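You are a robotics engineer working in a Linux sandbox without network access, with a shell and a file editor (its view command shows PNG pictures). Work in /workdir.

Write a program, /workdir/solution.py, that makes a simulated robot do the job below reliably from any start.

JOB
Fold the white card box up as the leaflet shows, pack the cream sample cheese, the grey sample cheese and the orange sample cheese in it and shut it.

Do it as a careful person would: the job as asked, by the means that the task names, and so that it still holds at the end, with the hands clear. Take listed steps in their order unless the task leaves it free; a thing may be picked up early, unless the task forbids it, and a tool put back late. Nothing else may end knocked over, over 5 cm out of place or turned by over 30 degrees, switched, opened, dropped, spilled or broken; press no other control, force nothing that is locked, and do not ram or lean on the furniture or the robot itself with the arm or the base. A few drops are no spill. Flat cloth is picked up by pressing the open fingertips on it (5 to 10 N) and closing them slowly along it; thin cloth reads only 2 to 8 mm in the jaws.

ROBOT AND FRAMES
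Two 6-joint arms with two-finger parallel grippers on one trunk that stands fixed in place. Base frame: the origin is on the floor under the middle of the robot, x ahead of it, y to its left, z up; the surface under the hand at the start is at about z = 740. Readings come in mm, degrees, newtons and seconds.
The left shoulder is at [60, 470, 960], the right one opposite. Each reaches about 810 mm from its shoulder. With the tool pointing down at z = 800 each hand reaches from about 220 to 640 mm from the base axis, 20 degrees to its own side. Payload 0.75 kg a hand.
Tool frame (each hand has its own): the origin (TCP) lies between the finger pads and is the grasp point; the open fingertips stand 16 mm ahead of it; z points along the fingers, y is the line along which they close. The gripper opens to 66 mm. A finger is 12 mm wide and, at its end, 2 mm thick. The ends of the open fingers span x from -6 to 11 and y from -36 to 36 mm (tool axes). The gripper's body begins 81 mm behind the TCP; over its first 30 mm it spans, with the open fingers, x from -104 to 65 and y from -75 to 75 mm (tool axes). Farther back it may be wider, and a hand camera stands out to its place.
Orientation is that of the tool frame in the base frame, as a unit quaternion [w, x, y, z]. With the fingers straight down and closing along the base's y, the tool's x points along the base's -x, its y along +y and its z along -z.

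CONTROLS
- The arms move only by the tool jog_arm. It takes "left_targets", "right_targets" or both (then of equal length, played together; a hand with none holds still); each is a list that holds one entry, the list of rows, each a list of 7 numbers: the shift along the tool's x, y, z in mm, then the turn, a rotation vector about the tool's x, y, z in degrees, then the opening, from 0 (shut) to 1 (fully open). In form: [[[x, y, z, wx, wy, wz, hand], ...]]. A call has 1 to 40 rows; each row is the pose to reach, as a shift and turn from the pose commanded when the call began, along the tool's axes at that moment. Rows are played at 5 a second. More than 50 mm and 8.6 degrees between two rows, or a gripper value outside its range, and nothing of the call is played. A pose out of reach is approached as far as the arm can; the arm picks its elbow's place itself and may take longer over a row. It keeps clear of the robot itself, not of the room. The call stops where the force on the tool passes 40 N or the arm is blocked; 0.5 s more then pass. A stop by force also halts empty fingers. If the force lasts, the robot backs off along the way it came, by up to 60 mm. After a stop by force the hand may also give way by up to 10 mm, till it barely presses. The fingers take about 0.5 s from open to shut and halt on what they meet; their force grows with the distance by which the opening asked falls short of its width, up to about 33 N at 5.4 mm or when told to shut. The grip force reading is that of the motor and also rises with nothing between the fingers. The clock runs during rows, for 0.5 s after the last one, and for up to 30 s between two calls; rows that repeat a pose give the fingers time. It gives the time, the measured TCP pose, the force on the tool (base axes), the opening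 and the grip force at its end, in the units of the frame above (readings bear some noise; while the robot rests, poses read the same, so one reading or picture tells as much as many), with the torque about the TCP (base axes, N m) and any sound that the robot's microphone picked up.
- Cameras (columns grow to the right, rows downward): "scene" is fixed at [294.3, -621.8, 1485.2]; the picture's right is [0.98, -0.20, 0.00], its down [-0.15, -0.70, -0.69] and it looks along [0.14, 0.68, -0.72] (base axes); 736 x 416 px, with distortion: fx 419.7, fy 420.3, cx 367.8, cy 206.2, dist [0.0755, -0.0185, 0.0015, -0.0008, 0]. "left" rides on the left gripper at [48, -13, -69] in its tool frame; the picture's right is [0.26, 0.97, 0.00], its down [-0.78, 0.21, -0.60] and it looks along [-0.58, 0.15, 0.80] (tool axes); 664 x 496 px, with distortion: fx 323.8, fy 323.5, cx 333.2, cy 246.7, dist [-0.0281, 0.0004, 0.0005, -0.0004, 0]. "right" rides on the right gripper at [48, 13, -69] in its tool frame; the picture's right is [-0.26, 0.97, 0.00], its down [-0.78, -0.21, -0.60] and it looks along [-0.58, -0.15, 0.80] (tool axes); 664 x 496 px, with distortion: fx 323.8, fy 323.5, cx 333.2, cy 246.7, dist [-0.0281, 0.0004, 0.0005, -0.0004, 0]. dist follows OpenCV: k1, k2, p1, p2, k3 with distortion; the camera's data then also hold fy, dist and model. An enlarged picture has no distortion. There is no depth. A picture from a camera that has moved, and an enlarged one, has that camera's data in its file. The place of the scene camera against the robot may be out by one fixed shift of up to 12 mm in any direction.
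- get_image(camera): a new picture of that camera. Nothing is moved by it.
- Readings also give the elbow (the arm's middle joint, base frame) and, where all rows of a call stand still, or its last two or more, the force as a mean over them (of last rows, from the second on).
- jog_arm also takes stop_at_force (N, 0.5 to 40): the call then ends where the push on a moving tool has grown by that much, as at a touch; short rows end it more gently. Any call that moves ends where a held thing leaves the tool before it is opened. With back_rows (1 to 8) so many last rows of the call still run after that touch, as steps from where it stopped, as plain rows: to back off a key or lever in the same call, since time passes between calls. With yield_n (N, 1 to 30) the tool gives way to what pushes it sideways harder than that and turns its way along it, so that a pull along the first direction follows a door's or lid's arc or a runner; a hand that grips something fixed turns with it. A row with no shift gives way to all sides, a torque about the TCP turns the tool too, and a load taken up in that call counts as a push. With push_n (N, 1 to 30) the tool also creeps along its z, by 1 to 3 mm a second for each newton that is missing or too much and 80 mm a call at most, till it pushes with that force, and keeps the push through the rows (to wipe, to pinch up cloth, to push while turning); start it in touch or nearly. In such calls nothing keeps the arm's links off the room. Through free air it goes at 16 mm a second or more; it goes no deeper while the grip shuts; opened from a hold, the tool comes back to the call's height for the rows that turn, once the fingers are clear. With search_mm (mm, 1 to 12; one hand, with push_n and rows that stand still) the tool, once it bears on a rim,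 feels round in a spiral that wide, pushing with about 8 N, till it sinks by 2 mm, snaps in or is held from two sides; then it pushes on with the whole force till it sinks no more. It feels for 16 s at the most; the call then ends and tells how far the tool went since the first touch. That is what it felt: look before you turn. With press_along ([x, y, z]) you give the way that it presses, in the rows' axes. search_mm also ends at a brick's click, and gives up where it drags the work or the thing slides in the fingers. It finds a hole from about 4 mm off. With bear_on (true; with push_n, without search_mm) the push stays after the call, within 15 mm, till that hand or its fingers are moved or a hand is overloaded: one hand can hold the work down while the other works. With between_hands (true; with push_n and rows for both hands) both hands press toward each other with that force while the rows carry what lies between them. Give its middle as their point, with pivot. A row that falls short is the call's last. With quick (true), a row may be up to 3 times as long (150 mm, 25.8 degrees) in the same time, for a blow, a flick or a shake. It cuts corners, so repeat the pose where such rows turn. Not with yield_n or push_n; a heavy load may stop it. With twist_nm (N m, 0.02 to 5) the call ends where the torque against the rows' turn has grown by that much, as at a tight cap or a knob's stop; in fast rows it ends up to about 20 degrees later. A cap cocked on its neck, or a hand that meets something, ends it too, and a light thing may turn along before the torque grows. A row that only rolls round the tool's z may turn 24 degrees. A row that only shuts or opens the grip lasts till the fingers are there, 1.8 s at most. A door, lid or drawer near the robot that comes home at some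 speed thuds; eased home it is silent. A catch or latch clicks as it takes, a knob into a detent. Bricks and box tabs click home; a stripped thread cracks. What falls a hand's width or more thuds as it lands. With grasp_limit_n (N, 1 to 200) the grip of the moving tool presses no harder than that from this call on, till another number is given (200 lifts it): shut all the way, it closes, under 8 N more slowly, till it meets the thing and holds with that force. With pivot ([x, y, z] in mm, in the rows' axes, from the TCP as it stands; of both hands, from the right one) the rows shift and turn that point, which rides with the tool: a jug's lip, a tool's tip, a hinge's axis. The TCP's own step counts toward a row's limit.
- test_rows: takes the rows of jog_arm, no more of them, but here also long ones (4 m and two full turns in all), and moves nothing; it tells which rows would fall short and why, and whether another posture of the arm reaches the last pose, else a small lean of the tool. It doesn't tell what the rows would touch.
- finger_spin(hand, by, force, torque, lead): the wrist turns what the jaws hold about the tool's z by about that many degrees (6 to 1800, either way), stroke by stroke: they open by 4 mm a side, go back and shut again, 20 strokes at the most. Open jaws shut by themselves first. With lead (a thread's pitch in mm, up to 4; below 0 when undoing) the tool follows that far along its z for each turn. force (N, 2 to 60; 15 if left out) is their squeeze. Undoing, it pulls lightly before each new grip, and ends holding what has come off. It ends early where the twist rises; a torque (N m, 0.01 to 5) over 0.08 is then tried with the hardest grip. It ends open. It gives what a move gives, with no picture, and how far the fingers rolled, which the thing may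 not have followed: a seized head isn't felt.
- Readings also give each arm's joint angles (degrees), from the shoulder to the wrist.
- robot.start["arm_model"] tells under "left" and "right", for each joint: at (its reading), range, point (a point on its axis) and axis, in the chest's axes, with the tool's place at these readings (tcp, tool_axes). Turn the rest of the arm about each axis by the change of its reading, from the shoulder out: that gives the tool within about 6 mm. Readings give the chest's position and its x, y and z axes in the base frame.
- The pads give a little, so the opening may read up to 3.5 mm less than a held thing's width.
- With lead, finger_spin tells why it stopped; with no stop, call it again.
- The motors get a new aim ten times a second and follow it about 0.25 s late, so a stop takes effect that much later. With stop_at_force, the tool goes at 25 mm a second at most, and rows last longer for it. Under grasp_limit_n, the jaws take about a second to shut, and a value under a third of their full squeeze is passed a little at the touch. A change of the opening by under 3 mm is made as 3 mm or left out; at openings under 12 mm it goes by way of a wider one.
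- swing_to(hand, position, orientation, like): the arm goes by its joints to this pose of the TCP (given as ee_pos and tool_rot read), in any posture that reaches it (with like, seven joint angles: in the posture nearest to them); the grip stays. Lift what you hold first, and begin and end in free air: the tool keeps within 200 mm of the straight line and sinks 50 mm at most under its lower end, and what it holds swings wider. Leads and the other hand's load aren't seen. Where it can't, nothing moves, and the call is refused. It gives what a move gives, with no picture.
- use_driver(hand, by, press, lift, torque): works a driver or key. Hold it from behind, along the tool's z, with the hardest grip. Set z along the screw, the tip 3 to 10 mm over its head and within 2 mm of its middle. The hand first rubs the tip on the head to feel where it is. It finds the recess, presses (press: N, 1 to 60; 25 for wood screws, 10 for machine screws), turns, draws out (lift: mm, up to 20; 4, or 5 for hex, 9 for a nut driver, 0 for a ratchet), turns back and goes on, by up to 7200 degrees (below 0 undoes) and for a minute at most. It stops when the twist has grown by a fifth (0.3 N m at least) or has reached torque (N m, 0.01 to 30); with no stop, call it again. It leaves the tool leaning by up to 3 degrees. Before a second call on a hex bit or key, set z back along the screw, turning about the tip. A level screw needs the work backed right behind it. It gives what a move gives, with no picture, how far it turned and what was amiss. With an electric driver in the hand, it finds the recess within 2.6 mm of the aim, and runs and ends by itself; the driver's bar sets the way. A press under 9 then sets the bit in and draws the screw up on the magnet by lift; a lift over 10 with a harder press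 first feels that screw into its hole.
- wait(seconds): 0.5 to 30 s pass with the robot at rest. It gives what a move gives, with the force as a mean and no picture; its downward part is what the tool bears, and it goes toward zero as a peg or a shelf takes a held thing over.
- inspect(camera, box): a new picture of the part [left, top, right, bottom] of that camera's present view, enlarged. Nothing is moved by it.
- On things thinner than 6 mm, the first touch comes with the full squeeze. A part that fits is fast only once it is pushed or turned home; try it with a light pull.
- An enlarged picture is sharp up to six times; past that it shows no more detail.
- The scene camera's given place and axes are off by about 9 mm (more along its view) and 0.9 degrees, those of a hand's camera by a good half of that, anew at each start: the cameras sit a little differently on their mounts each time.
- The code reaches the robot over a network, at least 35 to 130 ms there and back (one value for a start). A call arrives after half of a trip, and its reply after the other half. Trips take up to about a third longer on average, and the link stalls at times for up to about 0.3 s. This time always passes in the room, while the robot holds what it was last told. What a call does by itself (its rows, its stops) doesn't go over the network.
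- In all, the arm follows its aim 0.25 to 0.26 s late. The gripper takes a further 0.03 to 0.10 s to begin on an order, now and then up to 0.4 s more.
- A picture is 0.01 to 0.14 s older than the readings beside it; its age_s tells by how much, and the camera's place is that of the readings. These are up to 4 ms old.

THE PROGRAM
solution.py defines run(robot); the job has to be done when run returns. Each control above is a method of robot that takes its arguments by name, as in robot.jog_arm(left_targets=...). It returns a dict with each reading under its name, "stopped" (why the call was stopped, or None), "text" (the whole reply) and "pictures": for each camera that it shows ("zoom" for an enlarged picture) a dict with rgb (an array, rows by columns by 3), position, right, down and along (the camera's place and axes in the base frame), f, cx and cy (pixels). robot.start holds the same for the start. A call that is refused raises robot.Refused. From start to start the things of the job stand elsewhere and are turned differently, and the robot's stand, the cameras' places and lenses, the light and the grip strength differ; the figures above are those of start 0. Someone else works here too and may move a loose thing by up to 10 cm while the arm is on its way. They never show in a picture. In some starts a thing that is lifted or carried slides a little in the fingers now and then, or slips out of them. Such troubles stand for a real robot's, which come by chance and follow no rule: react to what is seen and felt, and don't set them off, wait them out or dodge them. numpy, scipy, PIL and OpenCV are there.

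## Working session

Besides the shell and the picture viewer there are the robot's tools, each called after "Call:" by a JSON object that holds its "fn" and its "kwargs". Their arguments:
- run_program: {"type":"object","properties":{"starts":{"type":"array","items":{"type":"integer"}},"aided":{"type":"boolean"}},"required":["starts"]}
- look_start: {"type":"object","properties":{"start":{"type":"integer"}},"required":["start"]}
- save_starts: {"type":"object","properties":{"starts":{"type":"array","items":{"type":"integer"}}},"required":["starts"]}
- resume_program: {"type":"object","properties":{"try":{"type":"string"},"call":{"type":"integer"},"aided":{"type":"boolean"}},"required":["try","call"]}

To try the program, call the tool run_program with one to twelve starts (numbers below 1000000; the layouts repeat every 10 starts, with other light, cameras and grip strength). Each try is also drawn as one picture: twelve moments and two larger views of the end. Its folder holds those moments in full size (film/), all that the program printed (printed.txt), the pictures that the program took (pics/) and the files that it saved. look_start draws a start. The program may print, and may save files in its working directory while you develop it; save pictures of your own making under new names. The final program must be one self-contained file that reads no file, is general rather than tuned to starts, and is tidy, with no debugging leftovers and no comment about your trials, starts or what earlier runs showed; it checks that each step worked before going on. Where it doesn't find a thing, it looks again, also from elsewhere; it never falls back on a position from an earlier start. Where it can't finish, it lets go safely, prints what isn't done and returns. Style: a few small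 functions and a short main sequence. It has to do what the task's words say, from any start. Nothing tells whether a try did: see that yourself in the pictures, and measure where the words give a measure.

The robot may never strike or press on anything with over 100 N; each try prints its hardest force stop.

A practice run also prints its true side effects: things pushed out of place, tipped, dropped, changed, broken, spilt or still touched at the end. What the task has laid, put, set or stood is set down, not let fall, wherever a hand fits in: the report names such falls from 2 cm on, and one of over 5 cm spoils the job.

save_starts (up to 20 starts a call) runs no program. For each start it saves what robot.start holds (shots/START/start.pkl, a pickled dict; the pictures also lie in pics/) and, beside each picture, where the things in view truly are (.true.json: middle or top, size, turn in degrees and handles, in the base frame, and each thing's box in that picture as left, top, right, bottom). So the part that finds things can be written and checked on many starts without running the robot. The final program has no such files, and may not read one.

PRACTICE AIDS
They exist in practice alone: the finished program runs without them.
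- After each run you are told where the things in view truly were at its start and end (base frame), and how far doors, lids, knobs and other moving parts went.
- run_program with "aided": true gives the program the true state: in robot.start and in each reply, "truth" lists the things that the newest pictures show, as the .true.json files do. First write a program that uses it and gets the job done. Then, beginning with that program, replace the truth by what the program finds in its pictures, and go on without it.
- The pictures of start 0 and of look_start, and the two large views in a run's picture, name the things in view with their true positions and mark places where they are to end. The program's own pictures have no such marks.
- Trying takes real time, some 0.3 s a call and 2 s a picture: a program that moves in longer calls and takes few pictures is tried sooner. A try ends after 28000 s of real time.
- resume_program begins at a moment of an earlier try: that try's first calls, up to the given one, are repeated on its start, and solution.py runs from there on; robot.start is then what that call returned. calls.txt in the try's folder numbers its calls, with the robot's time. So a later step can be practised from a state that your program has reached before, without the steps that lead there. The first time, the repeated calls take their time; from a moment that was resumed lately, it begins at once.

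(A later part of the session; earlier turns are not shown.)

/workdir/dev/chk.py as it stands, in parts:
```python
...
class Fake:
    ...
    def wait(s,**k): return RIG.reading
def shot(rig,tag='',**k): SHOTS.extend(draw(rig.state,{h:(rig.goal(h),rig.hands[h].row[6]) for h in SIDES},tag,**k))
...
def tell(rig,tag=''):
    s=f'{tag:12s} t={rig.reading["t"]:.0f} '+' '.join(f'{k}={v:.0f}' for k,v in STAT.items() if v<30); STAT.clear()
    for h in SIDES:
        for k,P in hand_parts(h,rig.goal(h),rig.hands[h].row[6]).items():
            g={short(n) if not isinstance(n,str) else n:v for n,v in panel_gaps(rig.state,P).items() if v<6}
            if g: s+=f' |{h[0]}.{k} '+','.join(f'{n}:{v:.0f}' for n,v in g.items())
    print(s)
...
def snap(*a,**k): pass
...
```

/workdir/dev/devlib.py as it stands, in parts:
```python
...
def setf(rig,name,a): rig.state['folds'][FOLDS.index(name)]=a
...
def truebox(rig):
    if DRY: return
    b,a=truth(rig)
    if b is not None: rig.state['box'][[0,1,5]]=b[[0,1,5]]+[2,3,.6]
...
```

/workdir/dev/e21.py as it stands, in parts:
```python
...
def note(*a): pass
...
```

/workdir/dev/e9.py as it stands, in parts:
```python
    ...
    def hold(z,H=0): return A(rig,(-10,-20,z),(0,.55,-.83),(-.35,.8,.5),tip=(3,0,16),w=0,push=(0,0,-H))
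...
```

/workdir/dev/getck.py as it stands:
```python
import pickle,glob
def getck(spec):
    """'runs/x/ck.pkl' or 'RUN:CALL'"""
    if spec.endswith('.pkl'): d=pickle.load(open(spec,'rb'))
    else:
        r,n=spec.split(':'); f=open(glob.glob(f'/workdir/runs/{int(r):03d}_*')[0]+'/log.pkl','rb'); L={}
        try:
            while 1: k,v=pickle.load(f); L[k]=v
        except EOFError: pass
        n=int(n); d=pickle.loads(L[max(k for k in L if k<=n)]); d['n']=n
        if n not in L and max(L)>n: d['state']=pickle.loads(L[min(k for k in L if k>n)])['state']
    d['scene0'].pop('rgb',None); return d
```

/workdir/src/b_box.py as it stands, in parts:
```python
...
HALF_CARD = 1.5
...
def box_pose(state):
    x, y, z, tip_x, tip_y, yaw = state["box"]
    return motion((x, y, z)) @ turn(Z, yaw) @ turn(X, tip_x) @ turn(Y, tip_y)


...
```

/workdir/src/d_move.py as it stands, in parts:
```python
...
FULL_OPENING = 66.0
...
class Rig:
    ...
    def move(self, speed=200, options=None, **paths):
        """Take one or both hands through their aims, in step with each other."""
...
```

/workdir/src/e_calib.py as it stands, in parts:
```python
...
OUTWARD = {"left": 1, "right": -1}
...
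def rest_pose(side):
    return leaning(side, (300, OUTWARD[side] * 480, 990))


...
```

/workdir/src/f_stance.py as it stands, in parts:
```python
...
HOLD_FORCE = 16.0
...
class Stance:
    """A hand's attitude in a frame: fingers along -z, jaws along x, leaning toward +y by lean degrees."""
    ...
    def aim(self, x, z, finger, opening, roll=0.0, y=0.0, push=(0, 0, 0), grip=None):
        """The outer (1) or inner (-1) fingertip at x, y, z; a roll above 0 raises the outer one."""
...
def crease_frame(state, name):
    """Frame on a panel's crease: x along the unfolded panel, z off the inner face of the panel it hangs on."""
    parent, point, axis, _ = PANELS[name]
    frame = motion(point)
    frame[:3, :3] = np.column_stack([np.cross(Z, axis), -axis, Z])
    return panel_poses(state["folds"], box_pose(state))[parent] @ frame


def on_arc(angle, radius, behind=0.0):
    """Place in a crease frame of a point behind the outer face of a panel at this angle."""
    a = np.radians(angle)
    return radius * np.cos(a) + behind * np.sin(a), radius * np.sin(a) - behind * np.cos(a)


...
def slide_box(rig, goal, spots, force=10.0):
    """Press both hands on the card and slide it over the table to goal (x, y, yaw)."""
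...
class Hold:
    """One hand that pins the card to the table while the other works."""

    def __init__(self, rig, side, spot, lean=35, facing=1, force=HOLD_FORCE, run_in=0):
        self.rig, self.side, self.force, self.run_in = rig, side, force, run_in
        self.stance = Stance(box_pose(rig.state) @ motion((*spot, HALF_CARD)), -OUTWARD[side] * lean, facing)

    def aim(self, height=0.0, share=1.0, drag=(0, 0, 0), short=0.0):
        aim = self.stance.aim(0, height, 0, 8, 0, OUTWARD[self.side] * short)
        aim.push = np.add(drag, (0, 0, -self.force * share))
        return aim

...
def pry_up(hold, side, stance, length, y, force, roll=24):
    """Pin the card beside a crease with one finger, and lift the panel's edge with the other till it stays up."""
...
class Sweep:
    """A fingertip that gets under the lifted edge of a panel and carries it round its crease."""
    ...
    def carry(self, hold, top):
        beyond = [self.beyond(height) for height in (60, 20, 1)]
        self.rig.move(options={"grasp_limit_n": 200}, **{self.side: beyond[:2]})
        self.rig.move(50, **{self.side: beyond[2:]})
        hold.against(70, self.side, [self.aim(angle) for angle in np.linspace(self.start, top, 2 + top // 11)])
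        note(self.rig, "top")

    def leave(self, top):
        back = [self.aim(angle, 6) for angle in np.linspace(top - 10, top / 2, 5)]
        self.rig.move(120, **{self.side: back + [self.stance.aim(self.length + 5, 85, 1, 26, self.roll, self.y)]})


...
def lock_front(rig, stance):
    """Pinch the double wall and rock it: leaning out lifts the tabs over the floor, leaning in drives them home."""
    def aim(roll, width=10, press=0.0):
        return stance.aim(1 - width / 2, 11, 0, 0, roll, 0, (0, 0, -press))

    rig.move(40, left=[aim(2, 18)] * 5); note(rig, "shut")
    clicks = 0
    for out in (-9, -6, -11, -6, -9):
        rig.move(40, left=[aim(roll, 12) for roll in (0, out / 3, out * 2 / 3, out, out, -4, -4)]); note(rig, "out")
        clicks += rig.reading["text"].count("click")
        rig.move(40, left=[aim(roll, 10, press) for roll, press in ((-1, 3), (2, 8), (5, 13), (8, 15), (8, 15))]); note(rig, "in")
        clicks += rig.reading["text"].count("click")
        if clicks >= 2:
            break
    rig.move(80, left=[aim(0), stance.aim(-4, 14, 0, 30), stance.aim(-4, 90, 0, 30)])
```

Call:
{"fn": "resume_program", "kwargs": {"try": "048_start0", "call": 123, "aided": true}}

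```text
start 0: the program ran to its end; ended at 372 s after 30 calls; force stops 0; side effects: none; picture: runs/049_start0/film.png
truly, at the start (base frame, mm): white card box middle [449.0, 17.0, 741.0], turned 172.0 degrees; cream sample cheese middle [337.0, 265.0, 759.0], turned 144.0 degrees; white card box inside top [448.0, 15.0, 743.0], turned 172.0 degrees; grey sample cheese middle [674.0, 209.0, 758.0], turned 148.0 degrees; orange sample cheese middle [491.0, 255.0, 757.0], turned -140.0 degrees; white card box right back ear middle [334.0, -74.0, 741.0], turned to 0.0 degrees (shut 90.0, open 0.0); white card box back wall middle [434.0, -89.0, 741.0], turned to -0.0 degrees (shut 90.0, open 0.0); white card box right side middle [348.0, 31.0, 741.0], turned to -0.0 degrees (shut 90.0, open 0.0); white card box right lid wing middle [330.0, -179.0, 741.0], turned to 0.0 degrees (shut 90.0, open 0.0); white card box lid middle [420.0, -189.0, 741.0], turned to 0.0 degrees (shut 90.0, open 0.0); white card box left back ear middle [534.0, -102.0, 741.0], turned to 0.0 degrees (shut 90.0, open 0.0); white card box inner wall middle [471.0, 177.0, 741.0], turned to 0.0 degrees (shut 90.0, open 0.0); white card box right front ear middle [363.0, 137.0, 741.0], turned to -0.0 degrees (shut 90.0, open 0.0); white card box left lid wing middle [510.0, -204.0, 741.0], turned to 0.0 degrees (shut 90.0, open 0.0); white card box wall top middle [467.0, 149.0, 741.0], turned to -0.0 degrees (shut 90.0, open 0.0); white card box left side middle [549.0, 3.0, 741.0], turned to -0.0 degrees (shut 90.0, open 0.0)
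truly, at the end (base frame, mm): white card box middle [406.0, -73.0, 741.0], turned 179.0 degrees; cream sample cheese middle [337.0, 265.0, 759.0], turned 144.0 degrees; white card box inside top [406.0, -75.0, 743.0], turned 179.0 degrees; grey sample cheese middle [674.0, 209.0, 758.0], turned 148.0 degrees; orange sample cheese middle [491.0, 255.0, 757.0], turned -140.0 degrees; white card box lid flap middle [403.0, -377.0, 742.0], turned to 0.0 degrees (shut 90.0, open 0.0); white card box right lid wing middle [313.0, -283.0, 742.0], turned to 0.2 degrees (shut 90.0, open 0.0); white card box lid middle [404.0, -281.0, 741.0], turned to 0.0 degrees (shut 90.0, open 0.0); white card box left lid wing middle [495.0, -285.0, 742.0], turned to 0.5 degrees (shut 90.0, open 0.0); white card box right back ear middle [357.0, -151.0, 766.0], turned to 90.4 degrees (shut 90.0, open 0.0); white card box back wall middle [405.0, -180.0, 741.0], turned to -0.0 degrees (shut 90.0, open 0.0); white card box left back ear middle [455.0, -152.0, 766.0], turned to 90.3 degrees (shut 90.0, open 0.0)
truly, parts that move: white card box right back ear turns from 90 (shut) to 0 (open) degrees: 0 at the start, 0 to 90.5 on the way, 90.4 at the end; white card box back wall turns from 90 (shut) to 0 (open) degrees: -0 at the start, -0.1 to 0.8 on the way, -0 at the end; white card box right side turns from 90 (shut) to 0 (open) degrees: -0 at the start, -0 to 90 on the way, 90 at the end; white card box right lid wing turns from 90 (shut) to 0 (open) degrees: 0 at the start, 0 to 0.2 on the way, 0.2 at the end; white card box lid turns from 90 (shut) to 0 (open) degrees: 0 at the start, -0.2 to 0 on the way, 0 at the end; white card box left back ear turns from 90 (shut) to 0 (open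) degrees: 0 at the start, 0 to 90.4 on the way, 90.3 at the end; white card box inner wall turns from 90 (shut) to 0 (open) degrees: 0 at the start, 0 to 105.7 on the way, 88 at the end; white card box right front ear turns from 90 (shut) to 0 (open) degrees: -0 at the start, -0 to -0 on the way, -0 at the end
[125]   under t=317 box [402 -73 741   0   1] inner=10 rim=49 front=24 fe+=81 s-=83 s+=84 be-=90 be+=90 |l e[-1  1 -4] F[-7  7  5] w65 |r e[ 0  1 -1] F[-3 -1 17] w8
[126]   raised t=319 box [402 -73 741   0   1] front=91 fe+=97 s+=83 |l e[-2  2 -4] F[-8 14  5] w65
[128] left it t=333 box [402 -73 741   0   1] fe+=81 front=48 |l e[-1  1  0] F[ 9 -7 -7] w65
[133]   under t=341 box [403 -72 741   0   0] inner=15 rim=62 front=44 |l e[ 0  1 -2] F[-8  7  4] w65 |r e[0 1 0] F[-7 -4 18] w8
[134]   raised t=343 box [403 -72 742   1   0] rim=57 front=88 fe+=97 |l e[-3  1 -4] F[-9 14  5] w65
[135]   62 0.5 t=344 box [404 -72 742   1   0] front=92 fe+=102 |l e[-2 -2 -3] F[5 1 2] w44 |r e[ 0  1 -1] F[ -4 -11  19] w8
[136]   82 0.9 t=346 box [404 -72 741   0   0] rim=58 inner=27 s+=83 |l e[-2 -1  0] F[-9 16  4] w42
[137]   100 1.8 t=347 box [405 -73 741   0   0] rim=49 inner=53 fe+=99 |l e[-7 -3  2] F[-14  21  13] w39 |r e[ 1  0 -1] F[-6 -7 19] w8
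[138]   115 1.1 t=348 box [405 -73 741   0   0] rim=84 inner=50 front=87 fe+=89 s-=88 s+=88 |l e[-5  2 -8] F[-11  16   4] w36 |r e[1 0 0] F[-2  0 20] w8
[139]   130 0.1 t=349 box [405 -73 741   0   0] inner=52 rim=92 |l e[-3  3 -7] F[ 11 -17  -3] w36 |r e[1 1 0] F[-4 -2 20] w8
[140]   145 -0.1 t=350 box [405 -73 741   0   0] inner=55 rim=95 |l e[-3  1 -3] F[ 10 -17  -2] w30
[141]   160 0.4 t=351 box [405 -73 741   0   0] inner=60 rim=97 |l e[-3 -2  1] F[  8 -14   1] w22 |r e[1 0 0] F[-2 -3 17] w8
[142]   shut t=352 box [406 -73 741   0   0] inner=69 rim=91 |l e[-2 -2  7] F[-12  20  12] w20 |r e[ 1  0 -1] F[-2 -2 17] w8
[143]   out t=355 box [406 -73 741   0  -1] inner=105 rim=70 |l e[-2 -1  7] F[-13  19  13] w11
[144]   in t=356 box [406 -73 741   0  -1] rim=74 |l e[0 0 6] F[-12  20  25] w9 |r e[ 2  0 -1] F[-2 -4 18] w8
[145]   out t=358 box [406 -73 741   0  -1] inner=103 rim=77 |l e[-1  0  5] F[-11  17  12] w9 |r e[ 1  0 -1] F[-2 -2 17] w8
[146]   in t=360 box [406 -73 741   0  -1] inner=99 rim=81 |l e[0 0 4] F[-10  18  23] w9 |r e[ 2  0 -1] F[-1 -2 17] w8 heard: click, click
[147] done t=362 box [406 -73 741   0  -1]  |l e[-1  0 -2] F[ 0  0 -6] w30 |r e[ 1  0 -1] F[-2 -3 17] w8
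[149] press t=365 box [406 -73 741   0  -1] rim=91 inner=89 |l e[-1  0 -1] F[-1  4 20] w4 |r e[ 2  0 -1] F[-2 -2 17] w8
[150] off t=366 box [406 -73 741   0  -1]  |l e[ 0  3 -2] F[ 2 -4 -4] w4 |r e[ 1  0 -1] F[-2 -2 18] w8
[153]  t=372 box [406 -73 741   0  -1]
```

```bash
cd /workdir; python3 - <<'E'
s=open('src/f_stance.py').read()
s=s.replace("force=HOLD_FORCE, run_in=0):\n        self.rig, self.side, self.force, self.run_in = rig, side, force, run_in","force=HOLD_FORCE, run_in=0, roll=0):\n        self.rig, self.side, self.force, self.run_in, self.roll = rig, side, force, run_in, roll")
s=s.replace("aim = self.stance.aim(0, height, 0, 8, 0, OUTWARD[self.side] * short)","aim = self.stance.aim(0, height, -np.sign(self.roll), 8, self.roll, OUTWARD[self.side] * short)")
s=s.replace("1 - width / 2, 11, 0, 0, roll","1 - width / 2, 14, 0, 0, roll").replace("((-1, 3), (2, 8), (5, 13), (8, 15), (8, 15))","((-1, 3), (2, 7), (5, 11), (8, 13), (8, 13))")
s+='''

def on_flap(frame, wall, clear=(0, 0)):
    """The outer finger on the outside of the standing flap, with back wall and lid in line at this angle."""
    x, z = np.add(on_arc(wall, 202), on_arc(wall + 68, 20, HALF_CARD)) + clear
    return Stance(frame, 0, -1).aim(x, z, 1, FULL_OPENING, np.interp(wall, (0, 90), (-45, -30)))


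def raise_back(hold):
    """Carry the lid up by its flap till the back wall stands against the ears."""
    rig, frame = hold.rig, crease_frame(hold.rig.state, "back")
    rig.move(right=[on_flap(frame, 0, clear) for clear in ((60, 70), (40, 10), (22, -3))])
    rig.move(60, right=[on_flap(frame, 0)]); note(rig, "on flap")
    rig.move(120, right=[on_flap(frame, wall) for wall in range(10, 101, 10)]); note(rig, "up"); shot(rig)
    rig.robot.wait(seconds=10)
    rig.move(150, right=[on_flap(frame, wall) for wall in range(90, 41, -12)] + [on_flap(frame, 42, (50, 20))])
'''
open('src/f_stance.py','w').write(s)
E
cat > dev/e27.py <<'E'
def main(rig):
    truebox(rig)
    for n in ('front','rim','inner'): setf(rig,n,90)
    slide_box(rig,(400,55,3),{'left':(0,25),'right':(0,-170)}); tell(rig,'slid'); truebox(rig)
    rig.move(right=[Stance(box_pose(rig.state),5,1).aim(0,90,0,8,0,-300)])
    with Hold(rig,'left',(0,-155),30,-1,roll=20) as hold:
        truebox(rig); tell(rig,'held')
        for s,pry,force,lean in ((1,4,19,30),(-1,0,12,-8)):
            pry_up(hold,'right',Stance(crease_frame(rig.state,('wing',s)),pry,s),42,-245*s,force); truebox(rig)
            sw=Sweep(rig,'right',Stance(crease_frame(rig.state,('wing',s)),lean,s),42,-245*s,12,stiffness=.2)
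            sw.carry(hold,160); shot(rig); rig.reading=rig.robot.wait(seconds=4); note(rig,'dwelt'); sw.leave(160)
            setf(rig,('wing',s),90); tell(rig,'up'); truebox(rig)
        pry_up(hold,'right',Stance(crease_frame(rig.state,'flap'),0,-1),41.7,0,12); truebox(rig)
        sw=Sweep(rig,'right',Stance(crease_frame(rig.state,'flap'),0,-1),41.7,0,12,stiffness=.22)
        sw.carry(hold,100); shot(rig); sw.leave(100); setf(rig,'flap',55); tell(rig,'flap'); truebox(rig)
    with Hold(rig,'left',(0,15),20,-1) as hold:
        truebox(rig); raise_back(hold); tell(rig,'back')
    rig.move(left=[rest_pose('left')],right=[rest_pose('right')]); snap(rig,190,(0,-70,40)); tell(rig)
E
dev/ck dev/e27.py 49:153 | cut -c1-150
```

```text
slid         t=383 lq1=29 rq4=22
held         t=395 lq4=26 lq5=24  
rolled       t=402 rq4=27 lq4=26 lq5=24  
  top        t=411 lq4=26 lq5=24 rq4=26  
rolled       t=420 hh=18 lq4=26 lq5=24  
  top        t=429 lq4=26 lq5=24 rq4=19 hh=18  
up           t=431 rq4=25 hh=28  
rolled       t=440 hh=18 lq4=26 lq5=24  
  top        t=447 lq4=26 lq5=24 hh=11  
  on flap    t=459 lq4=26 lq5=24   
  up         t=464 hh=19  
```

```bash
cd /workdir; ls; wc -l src/*.py dev/devlib.py; cat mk.py; cat dev/e27.py
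```

```text
cam.py
dev
mk.py
pics
runs
shots
solution.py
src
start0
v
   82 src/a_kin.py
  106 src/b_box.py
  165 src/c_vision.py
  171 src/d_move.py
   65 src/e_calib.py
  267 src/f_stance.py
   85 dev/devlib.py
  941 total
#!/usr/bin/env python3
"""mk.py experiment.py [checkpoint.pkl]: build a practice solution.py"""
import sys,glob,pickle,base64,zlib
s=''.join(open(f).read() for f in sorted(glob.glob('/workdir/src/[a-y]_*.py')))+open('/workdir/dev/devlib.py').read()
if len(sys.argv)>2:
    exec(open('/workdir/dev/getck.py').read()); d=getck(sys.argv[2])
    s+='\nBLOB=%r\n'%base64.b64encode(zlib.compress(pickle.dumps(d))).decode(); print('resume at call',d['n'])
else: s+='\nBLOB=None\n'
s+=open(sys.argv[1]).read()
compile(s,'solution.py','exec'); open('/workdir/solution.py','w').write(s)
def main(rig):
    truebox(rig)
    for n in ('front','rim','inner'): setf(rig,n,90)
    slide_box(rig,(400,55,3),{'left':(0,25),'right':(0,-170)}); tell(rig,'slid'); truebox(rig)
    rig.move(right=[Stance(box_pose(rig.state),5,1).aim(0,90,0,8,0,-300)])
    with Hold(rig,'left',(0,-155),30,-1,roll=20) as hold:
        truebox(rig); tell(rig,'held')
        for s,pry,force,lean in ((1,4,19,30),(-1,0,12,-8)):
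            pry_up(hold,'right',Stance(crease_frame(rig.state,('wing',s)),pry,s),42,-245*s,force); truebox(rig)
            sw=Sweep(rig,'right',Stance(crease_frame(rig.state,('wing',s)),lean,s),42,-245*s,12,stiffness=.2)
            sw.carry(hold,160); shot(rig); rig.reading=rig.robot.wait(seconds=4); note(rig,'dwelt'); sw.leave(160)
            setf(rig,('wing',s),90); tell(rig,'up'); truebox(rig)
        pry_up(hold,'right',Stance(crease_frame(rig.state,'flap'),0,-1),41.7,0,12); truebox(rig)
        sw=Sweep(rig,'right',Stance(crease_frame(rig.state,'flap'),0,-1),41.7,0,12,stiffness=.22)
        sw.carry(hold,100); shot(rig); sw.leave(100); setf(rig,'flap',55); tell(rig,'flap'); truebox(rig)
    with Hold(rig,'left',(0,15),20,-1) as hold:
        truebox(rig); raise_back(hold); tell(rig,'back')
    rig.move(left=[rest_pose('left')],right=[rest_pose('right')]); snap(rig,190,(0,-70,40)); tell(rig)
```

```bash
cd /workdir; cat src/f_stance.py
```

```text
# ---------------------------------------------------------------- holding and folding card

HOLD_FORCE = 16.0
TABLE_FRICTION = 0.3


class Stance:
    """A hand's attitude in a frame: fingers along -z, jaws along x, leaning toward +y by lean degrees."""

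    def __init__(self, frame, lean=0.0, facing=1):
        self.frame, self.lean, self.facing = frame, lean, facing

    def aim(self, x, z, finger, opening, roll=0.0, y=0.0, push=(0, 0, 0), grip=None):
        """The outer (1) or inner (-1) fingertip at x, y, z; a roll above 0 raises the outer one."""
        axes = self.frame[:3, :3]
        hand = axes @ (turn(Y, -roll) @ turn(X, self.lean))[:3, :3]
        corner = 2.5 + 8 * np.clip(-self.facing * self.lean / 5, -1, 1)
        return Aim(apply(self.frame, (x, y, z)), -hand[:, 2], self.facing * hand[:, 0],
                   (corner, self.facing * finger * (opening / 2 + 1), 16), opening if grip is None else grip,
                   axes @ push)


def crease_frame(state, name):
    """Frame on a panel's crease: x along the unfolded panel, z off the inner face of the panel it hangs on."""
    parent, point, axis, _ = PANELS[name]
    frame = motion(point)
    frame[:3, :3] = np.column_stack([np.cross(Z, axis), -axis, Z])
    return panel_poses(state["folds"], box_pose(state))[parent] @ frame


def on_arc(angle, radius, behind=0.0):
    """Place in a crease frame of a point behind the outer face of a panel at this angle."""
    a = np.radians(angle)
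    return radius * np.cos(a) + behind * np.sin(a), radius * np.sin(a) - behind * np.cos(a)


def pressing(side, point, force=0.0, drag=(0, 0, 0), lean=15, sway=0, roll=0):
    """Nearly shut fingertips on a point, pressing down."""
    axes = leaning(side, point, lean, sway, roll).pose[:3, :3]
    tip = (2.5 + 8 * np.clip(-axes[2, 0] * 12, -1, 1), 5 * np.clip(-axes[2, 1] * 12, -1, 1), 16)
    return Aim(np.asarray(point, float), axes[:, 2], axes[:, 1], tip, 8, np.add(drag, (0, 0, -force)))


def slide_box(rig, goal, spots, force=10.0):
    """Press both hands on the card and slide it over the table to goal (x, y, yaw)."""
    start = rig.state["box"]
    end = np.r_[goal[:2], start[2:5], goal[2]]

    def at(side, part, height=0.0):
        return apply(box_pose({"box": start + part * (end - start)}), (*spots[side], HALF_CARD + height))

    rig.move(**{side: [pressing(side, at(side, 0, h)) for h in (90, 15)] for side in SIDES})
    rig.move(50, **{side: [pressing(side, at(side, 0), f) for f in (0, force / 2, force)] for side in SIDES})
    drag = {side: TABLE_FRICTION * force * unit(at(side, 1) - at(side, 0)) for side in SIDES}
    rig.move(70, **{side: [pressing(side, at(side, part), force, drag[side]) for part in (0, 0.25, 0.5, 0.75, 1)]
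                    for side in SIDES})
    rig.move(70, **{side: [pressing(side, at(side, 1, h), f) for h, f in ((0, force), (0, force / 2), (0, 0), (15, 0), (90, 0))]
                    for side in SIDES})
    rig.state["box"] = end


class Hold:
    """One hand that pins the card to the table while the other works."""

    def __init__(self, rig, side, spot, lean=35, facing=1, force=HOLD_FORCE, run_in=0, roll=0):
        self.rig, self.side, self.force, self.run_in, self.roll = rig, side, force, run_in, roll
        self.stance = Stance(box_pose(rig.state) @ motion((*spot, HALF_CARD)), -OUTWARD[side] * lean, facing)

    def aim(self, height=0.0, share=1.0, drag=(0, 0, 0), short=0.0):
        aim = self.stance.aim(0, height, -np.sign(self.roll), 8, self.roll, OUTWARD[self.side] * short)
        aim.push = np.add(drag, (0, 0, -self.force * share))
        return aim

    def above(self):
        return self.aim(100, 0, short=50 + self.run_in)

    def __enter__(self):
        self.rig.move(**{self.side: [self.above(), self.aim(10, 0, short=self.run_in)]})
        self.rig.move(50, **{self.side: [self.aim(8, 0)] + [self.aim(0, share) for share in (0, 0.5, 1)]})
        return self

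    def __exit__(self, failure, *_):
        if failure is None:
            self.rig.move(150, **{self.side: [self.aim(0, 0.5), self.aim(0, 0), self.aim(8, 0), self.aim(10, 0, short=self.run_in), self.above()]})

    def against(self, speed, side, aims, options=None):
        """Move the other hand, and take up the sideways push that it gives."""
        self.rig.move(speed, options, **{side: aims, self.side: [self.aim(drag=aim.push * [-0.7, -0.7, 0]) for aim in aims]})


def pry_up(hold, side, stance, length, y, force, roll=24):
    """Pin the card beside a crease with one finger, and lift the panel's edge with the other till it stays up."""
    def aim(turned, width, z=HALF_CARD, press=0.0, shove=0.0, grip=None):
        return stance.aim(pin, z + max(turned, 0) / 20, -1, width, turned, y, shove * inward - press * Z, grip)

    def span(turned):
        return -pin * np.cos(np.radians(turned)) + np.sqrt(length ** 2 - (pin * np.sin(np.radians(turned))) ** 2)

    rig, pin = hold.rig, max(length - 62, -16)
    inward = unit((apply(np.linalg.inv(stance.frame), hold.stance.frame[:3, 3]) - (length, y, 0)) * (1, 1, 0))
    rig.move(**{side: [aim(0, FULL_OPENING, 70)]})
    for level in (-2.3, -2.3, -3, -1.7, -3, -2.3):
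        rig.move(options={"grasp_limit_n": 14}, **{side: [aim(level, FULL_OPENING, 14)]})
        rig.move(40, **{side: [aim(level, FULL_OPENING, press=share * force) for share in (0, 0.5, 1)]})
        hold.against(40, side, [aim(level - i / 20, span(0), press=force, shove=2 * i, grip=0) for i in (1, 2, 3)])
        hold.against(60, side, [aim(turned, span(turned), press=force, shove=7, grip=0) for turned in np.arange(1, roll, 3.2)])
        tipnote(rig, "rolled", side, stance)
        width = rig.reading[side + "_gripper_width"]
        held = width > length - 10 and rig.reading[side + "_finger_force"] > 4
        hold.against(80, side, [aim(roll, span(roll), press=force / 2, grip=0), aim(roll, span(roll) + 4),
                                aim(roll, span(roll) + 4, 14), aim(roll / 2, FULL_OPENING, 45)])
        if held:
            return
    raise Failed("the edge of a panel could not be lifted")


def crease_push(angle, radius, stiffness):
    """The force in a crease frame that holds a panel at this angle."""
    force = stiffness * np.radians(6 + 0.45 * angle) * 1000 / radius
    return -force * np.sin(np.radians(angle)), 0, force * np.cos(np.radians(angle))


class Sweep:
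    """A fingertip that gets under the lifted edge of a panel and carries it round its crease."""

    def __init__(self, rig, side, stance, length, y, start, roll=-12, stiffness=0.24, knuckle=0.0):
        self.rig, self.side, self.stance, self.length, self.y = rig, side, stance, length, y
        self.start, self.roll, self.stiffness, self.knuckle = start, roll, stiffness, knuckle

    def aim(self, angle, clear=0.0):
        ramp = np.radians(min(5 - self.roll, 90 - angle))
        overlap = np.interp(angle, (self.start, 60), (self.length * np.sin(np.radians(self.start)) - 1.5, 13))
        x, z = np.sum([on_arc(0.42 * angle, self.knuckle), on_arc(angle, self.length - self.knuckle, HALF_CARD + clear),
                       (-overlap * np.sin(ramp) - np.interp(angle, (self.start, 70), (4, 0)), -overlap * np.cos(ramp))], 0)
        return self.stance.aim(x, z, 1, np.interp(angle, (40, 100, 125), (62, 26, 13)), self.roll, self.y,
                               crease_push(angle, self.length - 8, self.stiffness * (clear == 0)))

    def beyond(self, height):
        return self.stance.aim(self.length + 10, height, 1, 62, self.roll, self.y)

    def carry(self, hold, top):
        beyond = [self.beyond(height) for height in (60, 20, 1)]
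        self.rig.move(options={"grasp_limit_n": 200}, **{self.side: beyond[:2]})
        self.rig.move(50, **{self.side: beyond[2:]})
        hold.against(70, self.side, [self.aim(angle) for angle in np.linspace(self.start, top, 2 + top // 11)])
        note(self.rig, "top")

    def leave(self, top):
        back = [self.aim(angle, 6) for angle in np.linspace(top - 10, top / 2, 5)]
        self.rig.move(120, **{self.side: back + [self.stance.aim(self.length + 5, 85, 1, 26, self.roll, self.y)]})


def fold_ear(hold, side, s, end, pinch):
    """Swing an ear in with one finger and pinch it toward its wall, so that it springs back to a right angle."""
    frame = box_pose(hold.rig.state) @ motion((s * 76.5, end * 78.4, 0), (0, 0, 90 - 90 * s))
    stance = Stance(frame, -s * end * 42, s)

    def aim(inner, along, z, outer, push=(0, 0)):
        return stance.aim(inner, z, -1, outer - inner, 0, s * end * along, (push[0], s * end * push[1], 0))

    hold.rig.move(**{side: [aim(33, 50, 75, 41), aim(33, 50, 17, 41)]})
    hold.against(80, side, [aim(20, 50, 18, 38), aim(-5, 45, 20, 34, (-0.8, -0.4)), aim(-25, 30, 23, 32, (-0.7, -1.2)),
                            aim(-35, 9, 25, 28, (0, -2)), aim(-33, -12, 24, 14, (1, -2.2)), aim(-23, -25, 22, 3, (0, -1.7))])
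    note(hold.rig, "swung")
    hold.against(60, side, [aim(1 - pinch, -31, 22, 1, (-1, -0.5))] * 4)
    note(hold.rig, "pinched")
    hold.against(80, side, [aim(-23, -25, 22, 1.5, (-1, -1)), aim(-29, -16, 28, 1.5, (-0.7, -1))])
    note(hold.rig, "nudged")
    hold.against(80, side, [aim(-29, -12, 55, 2), aim(-30, 20, 85, 10)])


def on_roll(wall, curl, radius):
    """Place in the front crease's frame of a point on the inner wall's outer face."""
    return np.sum([on_arc(wall, 49), on_arc(wall + min(curl - 15, 90), 7), on_arc(wall + curl, radius, HALF_CARD)], 0)


def curl_front(rig):
    """Fold rim and inner wall back over the front wall while that lies flat, so that they stay as a hook."""
    sweep = Sweep(rig, "left", Stance(crease_frame(rig.state, "rim"), 0, 1), 55, -58, 9, -42, 0.13, 7)
    rig.move(left=[sweep.beyond(60)])
    with Hold(rig, "right", (0, 89), 35, 1, force=13, run_in=30) as hold:
        note(rig, "pinned")
        sweep.carry(hold, 135); shot(rig)
        rig.robot.wait(seconds=10)
        sweep.leave(135)


def lift_hook(hold, hook):
    """Take the hook between the fingers and lift the front wall off the table with it."""
    stance = Stance(crease_frame(hold.rig.state, "front"), -22, 1)

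    def aim(wall, opening, height=26, lift=0.0):
        x, z = np.add(on_arc(wall, 49), on_arc(hook + wall / 2, height))
        return stance.aim(x + 1, z, 0, opening, hook - 90 + wall / 2, 0, (0, 0, lift))

    hold.rig.move(left=[aim(0, 56, 90), aim(0, 56)])
    hold.rig.move(left=[aim(0, 0)] * 3); note(hold.rig, "grasped")
    hold.against(60, "left", [aim(wall, 0, lift=4) for wall in (5, 15, 27, 40)]); note(hold.rig, "lifted"); shot(hold.rig)
    hold.rig.robot.wait(seconds=4)
    hold.against(80, "left", [aim(28, 0), aim(20, 0), aim(18, 50), aim(14, 50, 80)]); note(hold.rig, "let go")


def behind_front(frame, angle, clear=(0, 0)):
    """The outer finger behind the front wall at this angle, the inner one over the hook."""
    x, z = on_arc(angle, 39, HALF_CARD)
    push = np.add(crease_push(angle, 40, 0.24 * min(1, 65 / angle)), (0, 0, -2 * (angle > 60))) * (not any(clear))
    return Stance(frame).aim(x + clear[0], max(z, 6) + clear[1], 1, FULL_OPENING, np.interp(angle, (60, 88), (-55, -40)), 0, push)


def raise_front(hold, frame, start, top):
    hold.rig.move(left=[behind_front(frame, start, clear) for clear in ((50, 75), (30, 35), (20, 6))])
    hold.rig.move(60, left=[behind_front(frame, start, (x, 0)) for x in (16, 4)]); note(hold.rig, "under")
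    hold.against(60, "left", [behind_front(frame, angle) for angle in np.linspace(start + 12, top, (top - start) // 11)])
    note(hold.rig, "raised"); shot(hold.rig)


def leave_front(rig, frame):
    rig.move(80, left=[behind_front(frame, angle, (3, 0)) for angle in (75, 60, 45)]
             + [behind_front(frame, 40, clear) for clear in ((20, 6), (50, 60))])


def roll_over(hold, frame):
    """One finger keeps the front wall upright, while the other presses the inner wall down."""
    rig, bias = hold.rig, 0.0
    for curl, radius, push in ((62, 30, (-6, 0)), (82, 30, (-5, -1)), (100, 30, (-3, -3)), (115, 31, (-1, -4)), (130, 33, (0, -5)), (145, 34, (0, -4)), (160, 35, (0, -3))):
        x, z = on_roll(90, curl, radius)
        drop, stance = max(z - 39, 0), Stance(frame, np.interp(curl, (82, 130), (0, -14)))
        aim = stance.aim(x, z, -1, np.hypot(1.5 - x, drop), -np.degrees(np.arctan2(drop, 1.5 - x)), 0, (push[0] + bias, 0, push[1]))
        hold.against(40, "left", [aim])
        error = stance.frame[:3, 0] @ (rig.pose("left") - aim.pose)[:3, 3]
        bias = np.clip(bias - 0.3 * error, -3, 3)
        note(rig, f"{curl} {bias:.1f}")


def lock_front(rig, stance):
    """Pinch the double wall and rock it: leaning out lifts the tabs over the floor, leaning in drives them home."""
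    def aim(roll, width=10, press=0.0):
        return stance.aim(1 - width / 2, 14, 0, 0, roll, 0, (0, 0, -press))

    rig.move(40, left=[aim(2, 18)] * 5); note(rig, "shut")
    clicks = 0
    for out in (-9, -6, -11, -6, -9):
        rig.move(40, left=[aim(roll, 12) for roll in (0, out / 3, out * 2 / 3, out, out, -4, -4)]); note(rig, "out")
        clicks += rig.reading["text"].count("click")
        rig.move(40, left=[aim(roll, 10, press) for roll, press in ((-1, 3), (2, 7), (5, 11), (8, 13), (8, 13))]); note(rig, "in")
        clicks += rig.reading["text"].count("click")
        if clicks >= 2:
            break
    rig.move(80, left=[aim(0), stance.aim(-4, 14, 0, 30), stance.aim(-4, 90, 0, 30)])


def on_flap(frame, wall, clear=(0, 0)):
    """The outer finger on the outside of the standing flap, with back wall and lid in line at this angle."""
    x, z = np.add(on_arc(wall, 202), on_arc(wall + 68, 20, HALF_CARD)) + clear
    return Stance(frame, 0, -1).aim(x, z, 1, FULL_OPENING, np.interp(wall, (0, 90), (-45, -30)))


def raise_back(hold):
    """Carry the lid up by its flap till the back wall stands against the ears."""
    rig, frame = hold.rig, crease_frame(hold.rig.state, "back")
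    rig.move(right=[on_flap(frame, 0, clear) for clear in ((60, 70), (40, 10), (22, -3))])
    rig.move(60, right=[on_flap(frame, 0)]); note(rig, "on flap")
    rig.move(120, right=[on_flap(frame, wall) for wall in range(10, 101, 10)]); note(rig, "up"); shot(rig)
    rig.robot.wait(seconds=10)
    rig.move(150, right=[on_flap(frame, wall) for wall in range(90, 41, -12)] + [on_flap(frame, 42, (50, 20))])
```

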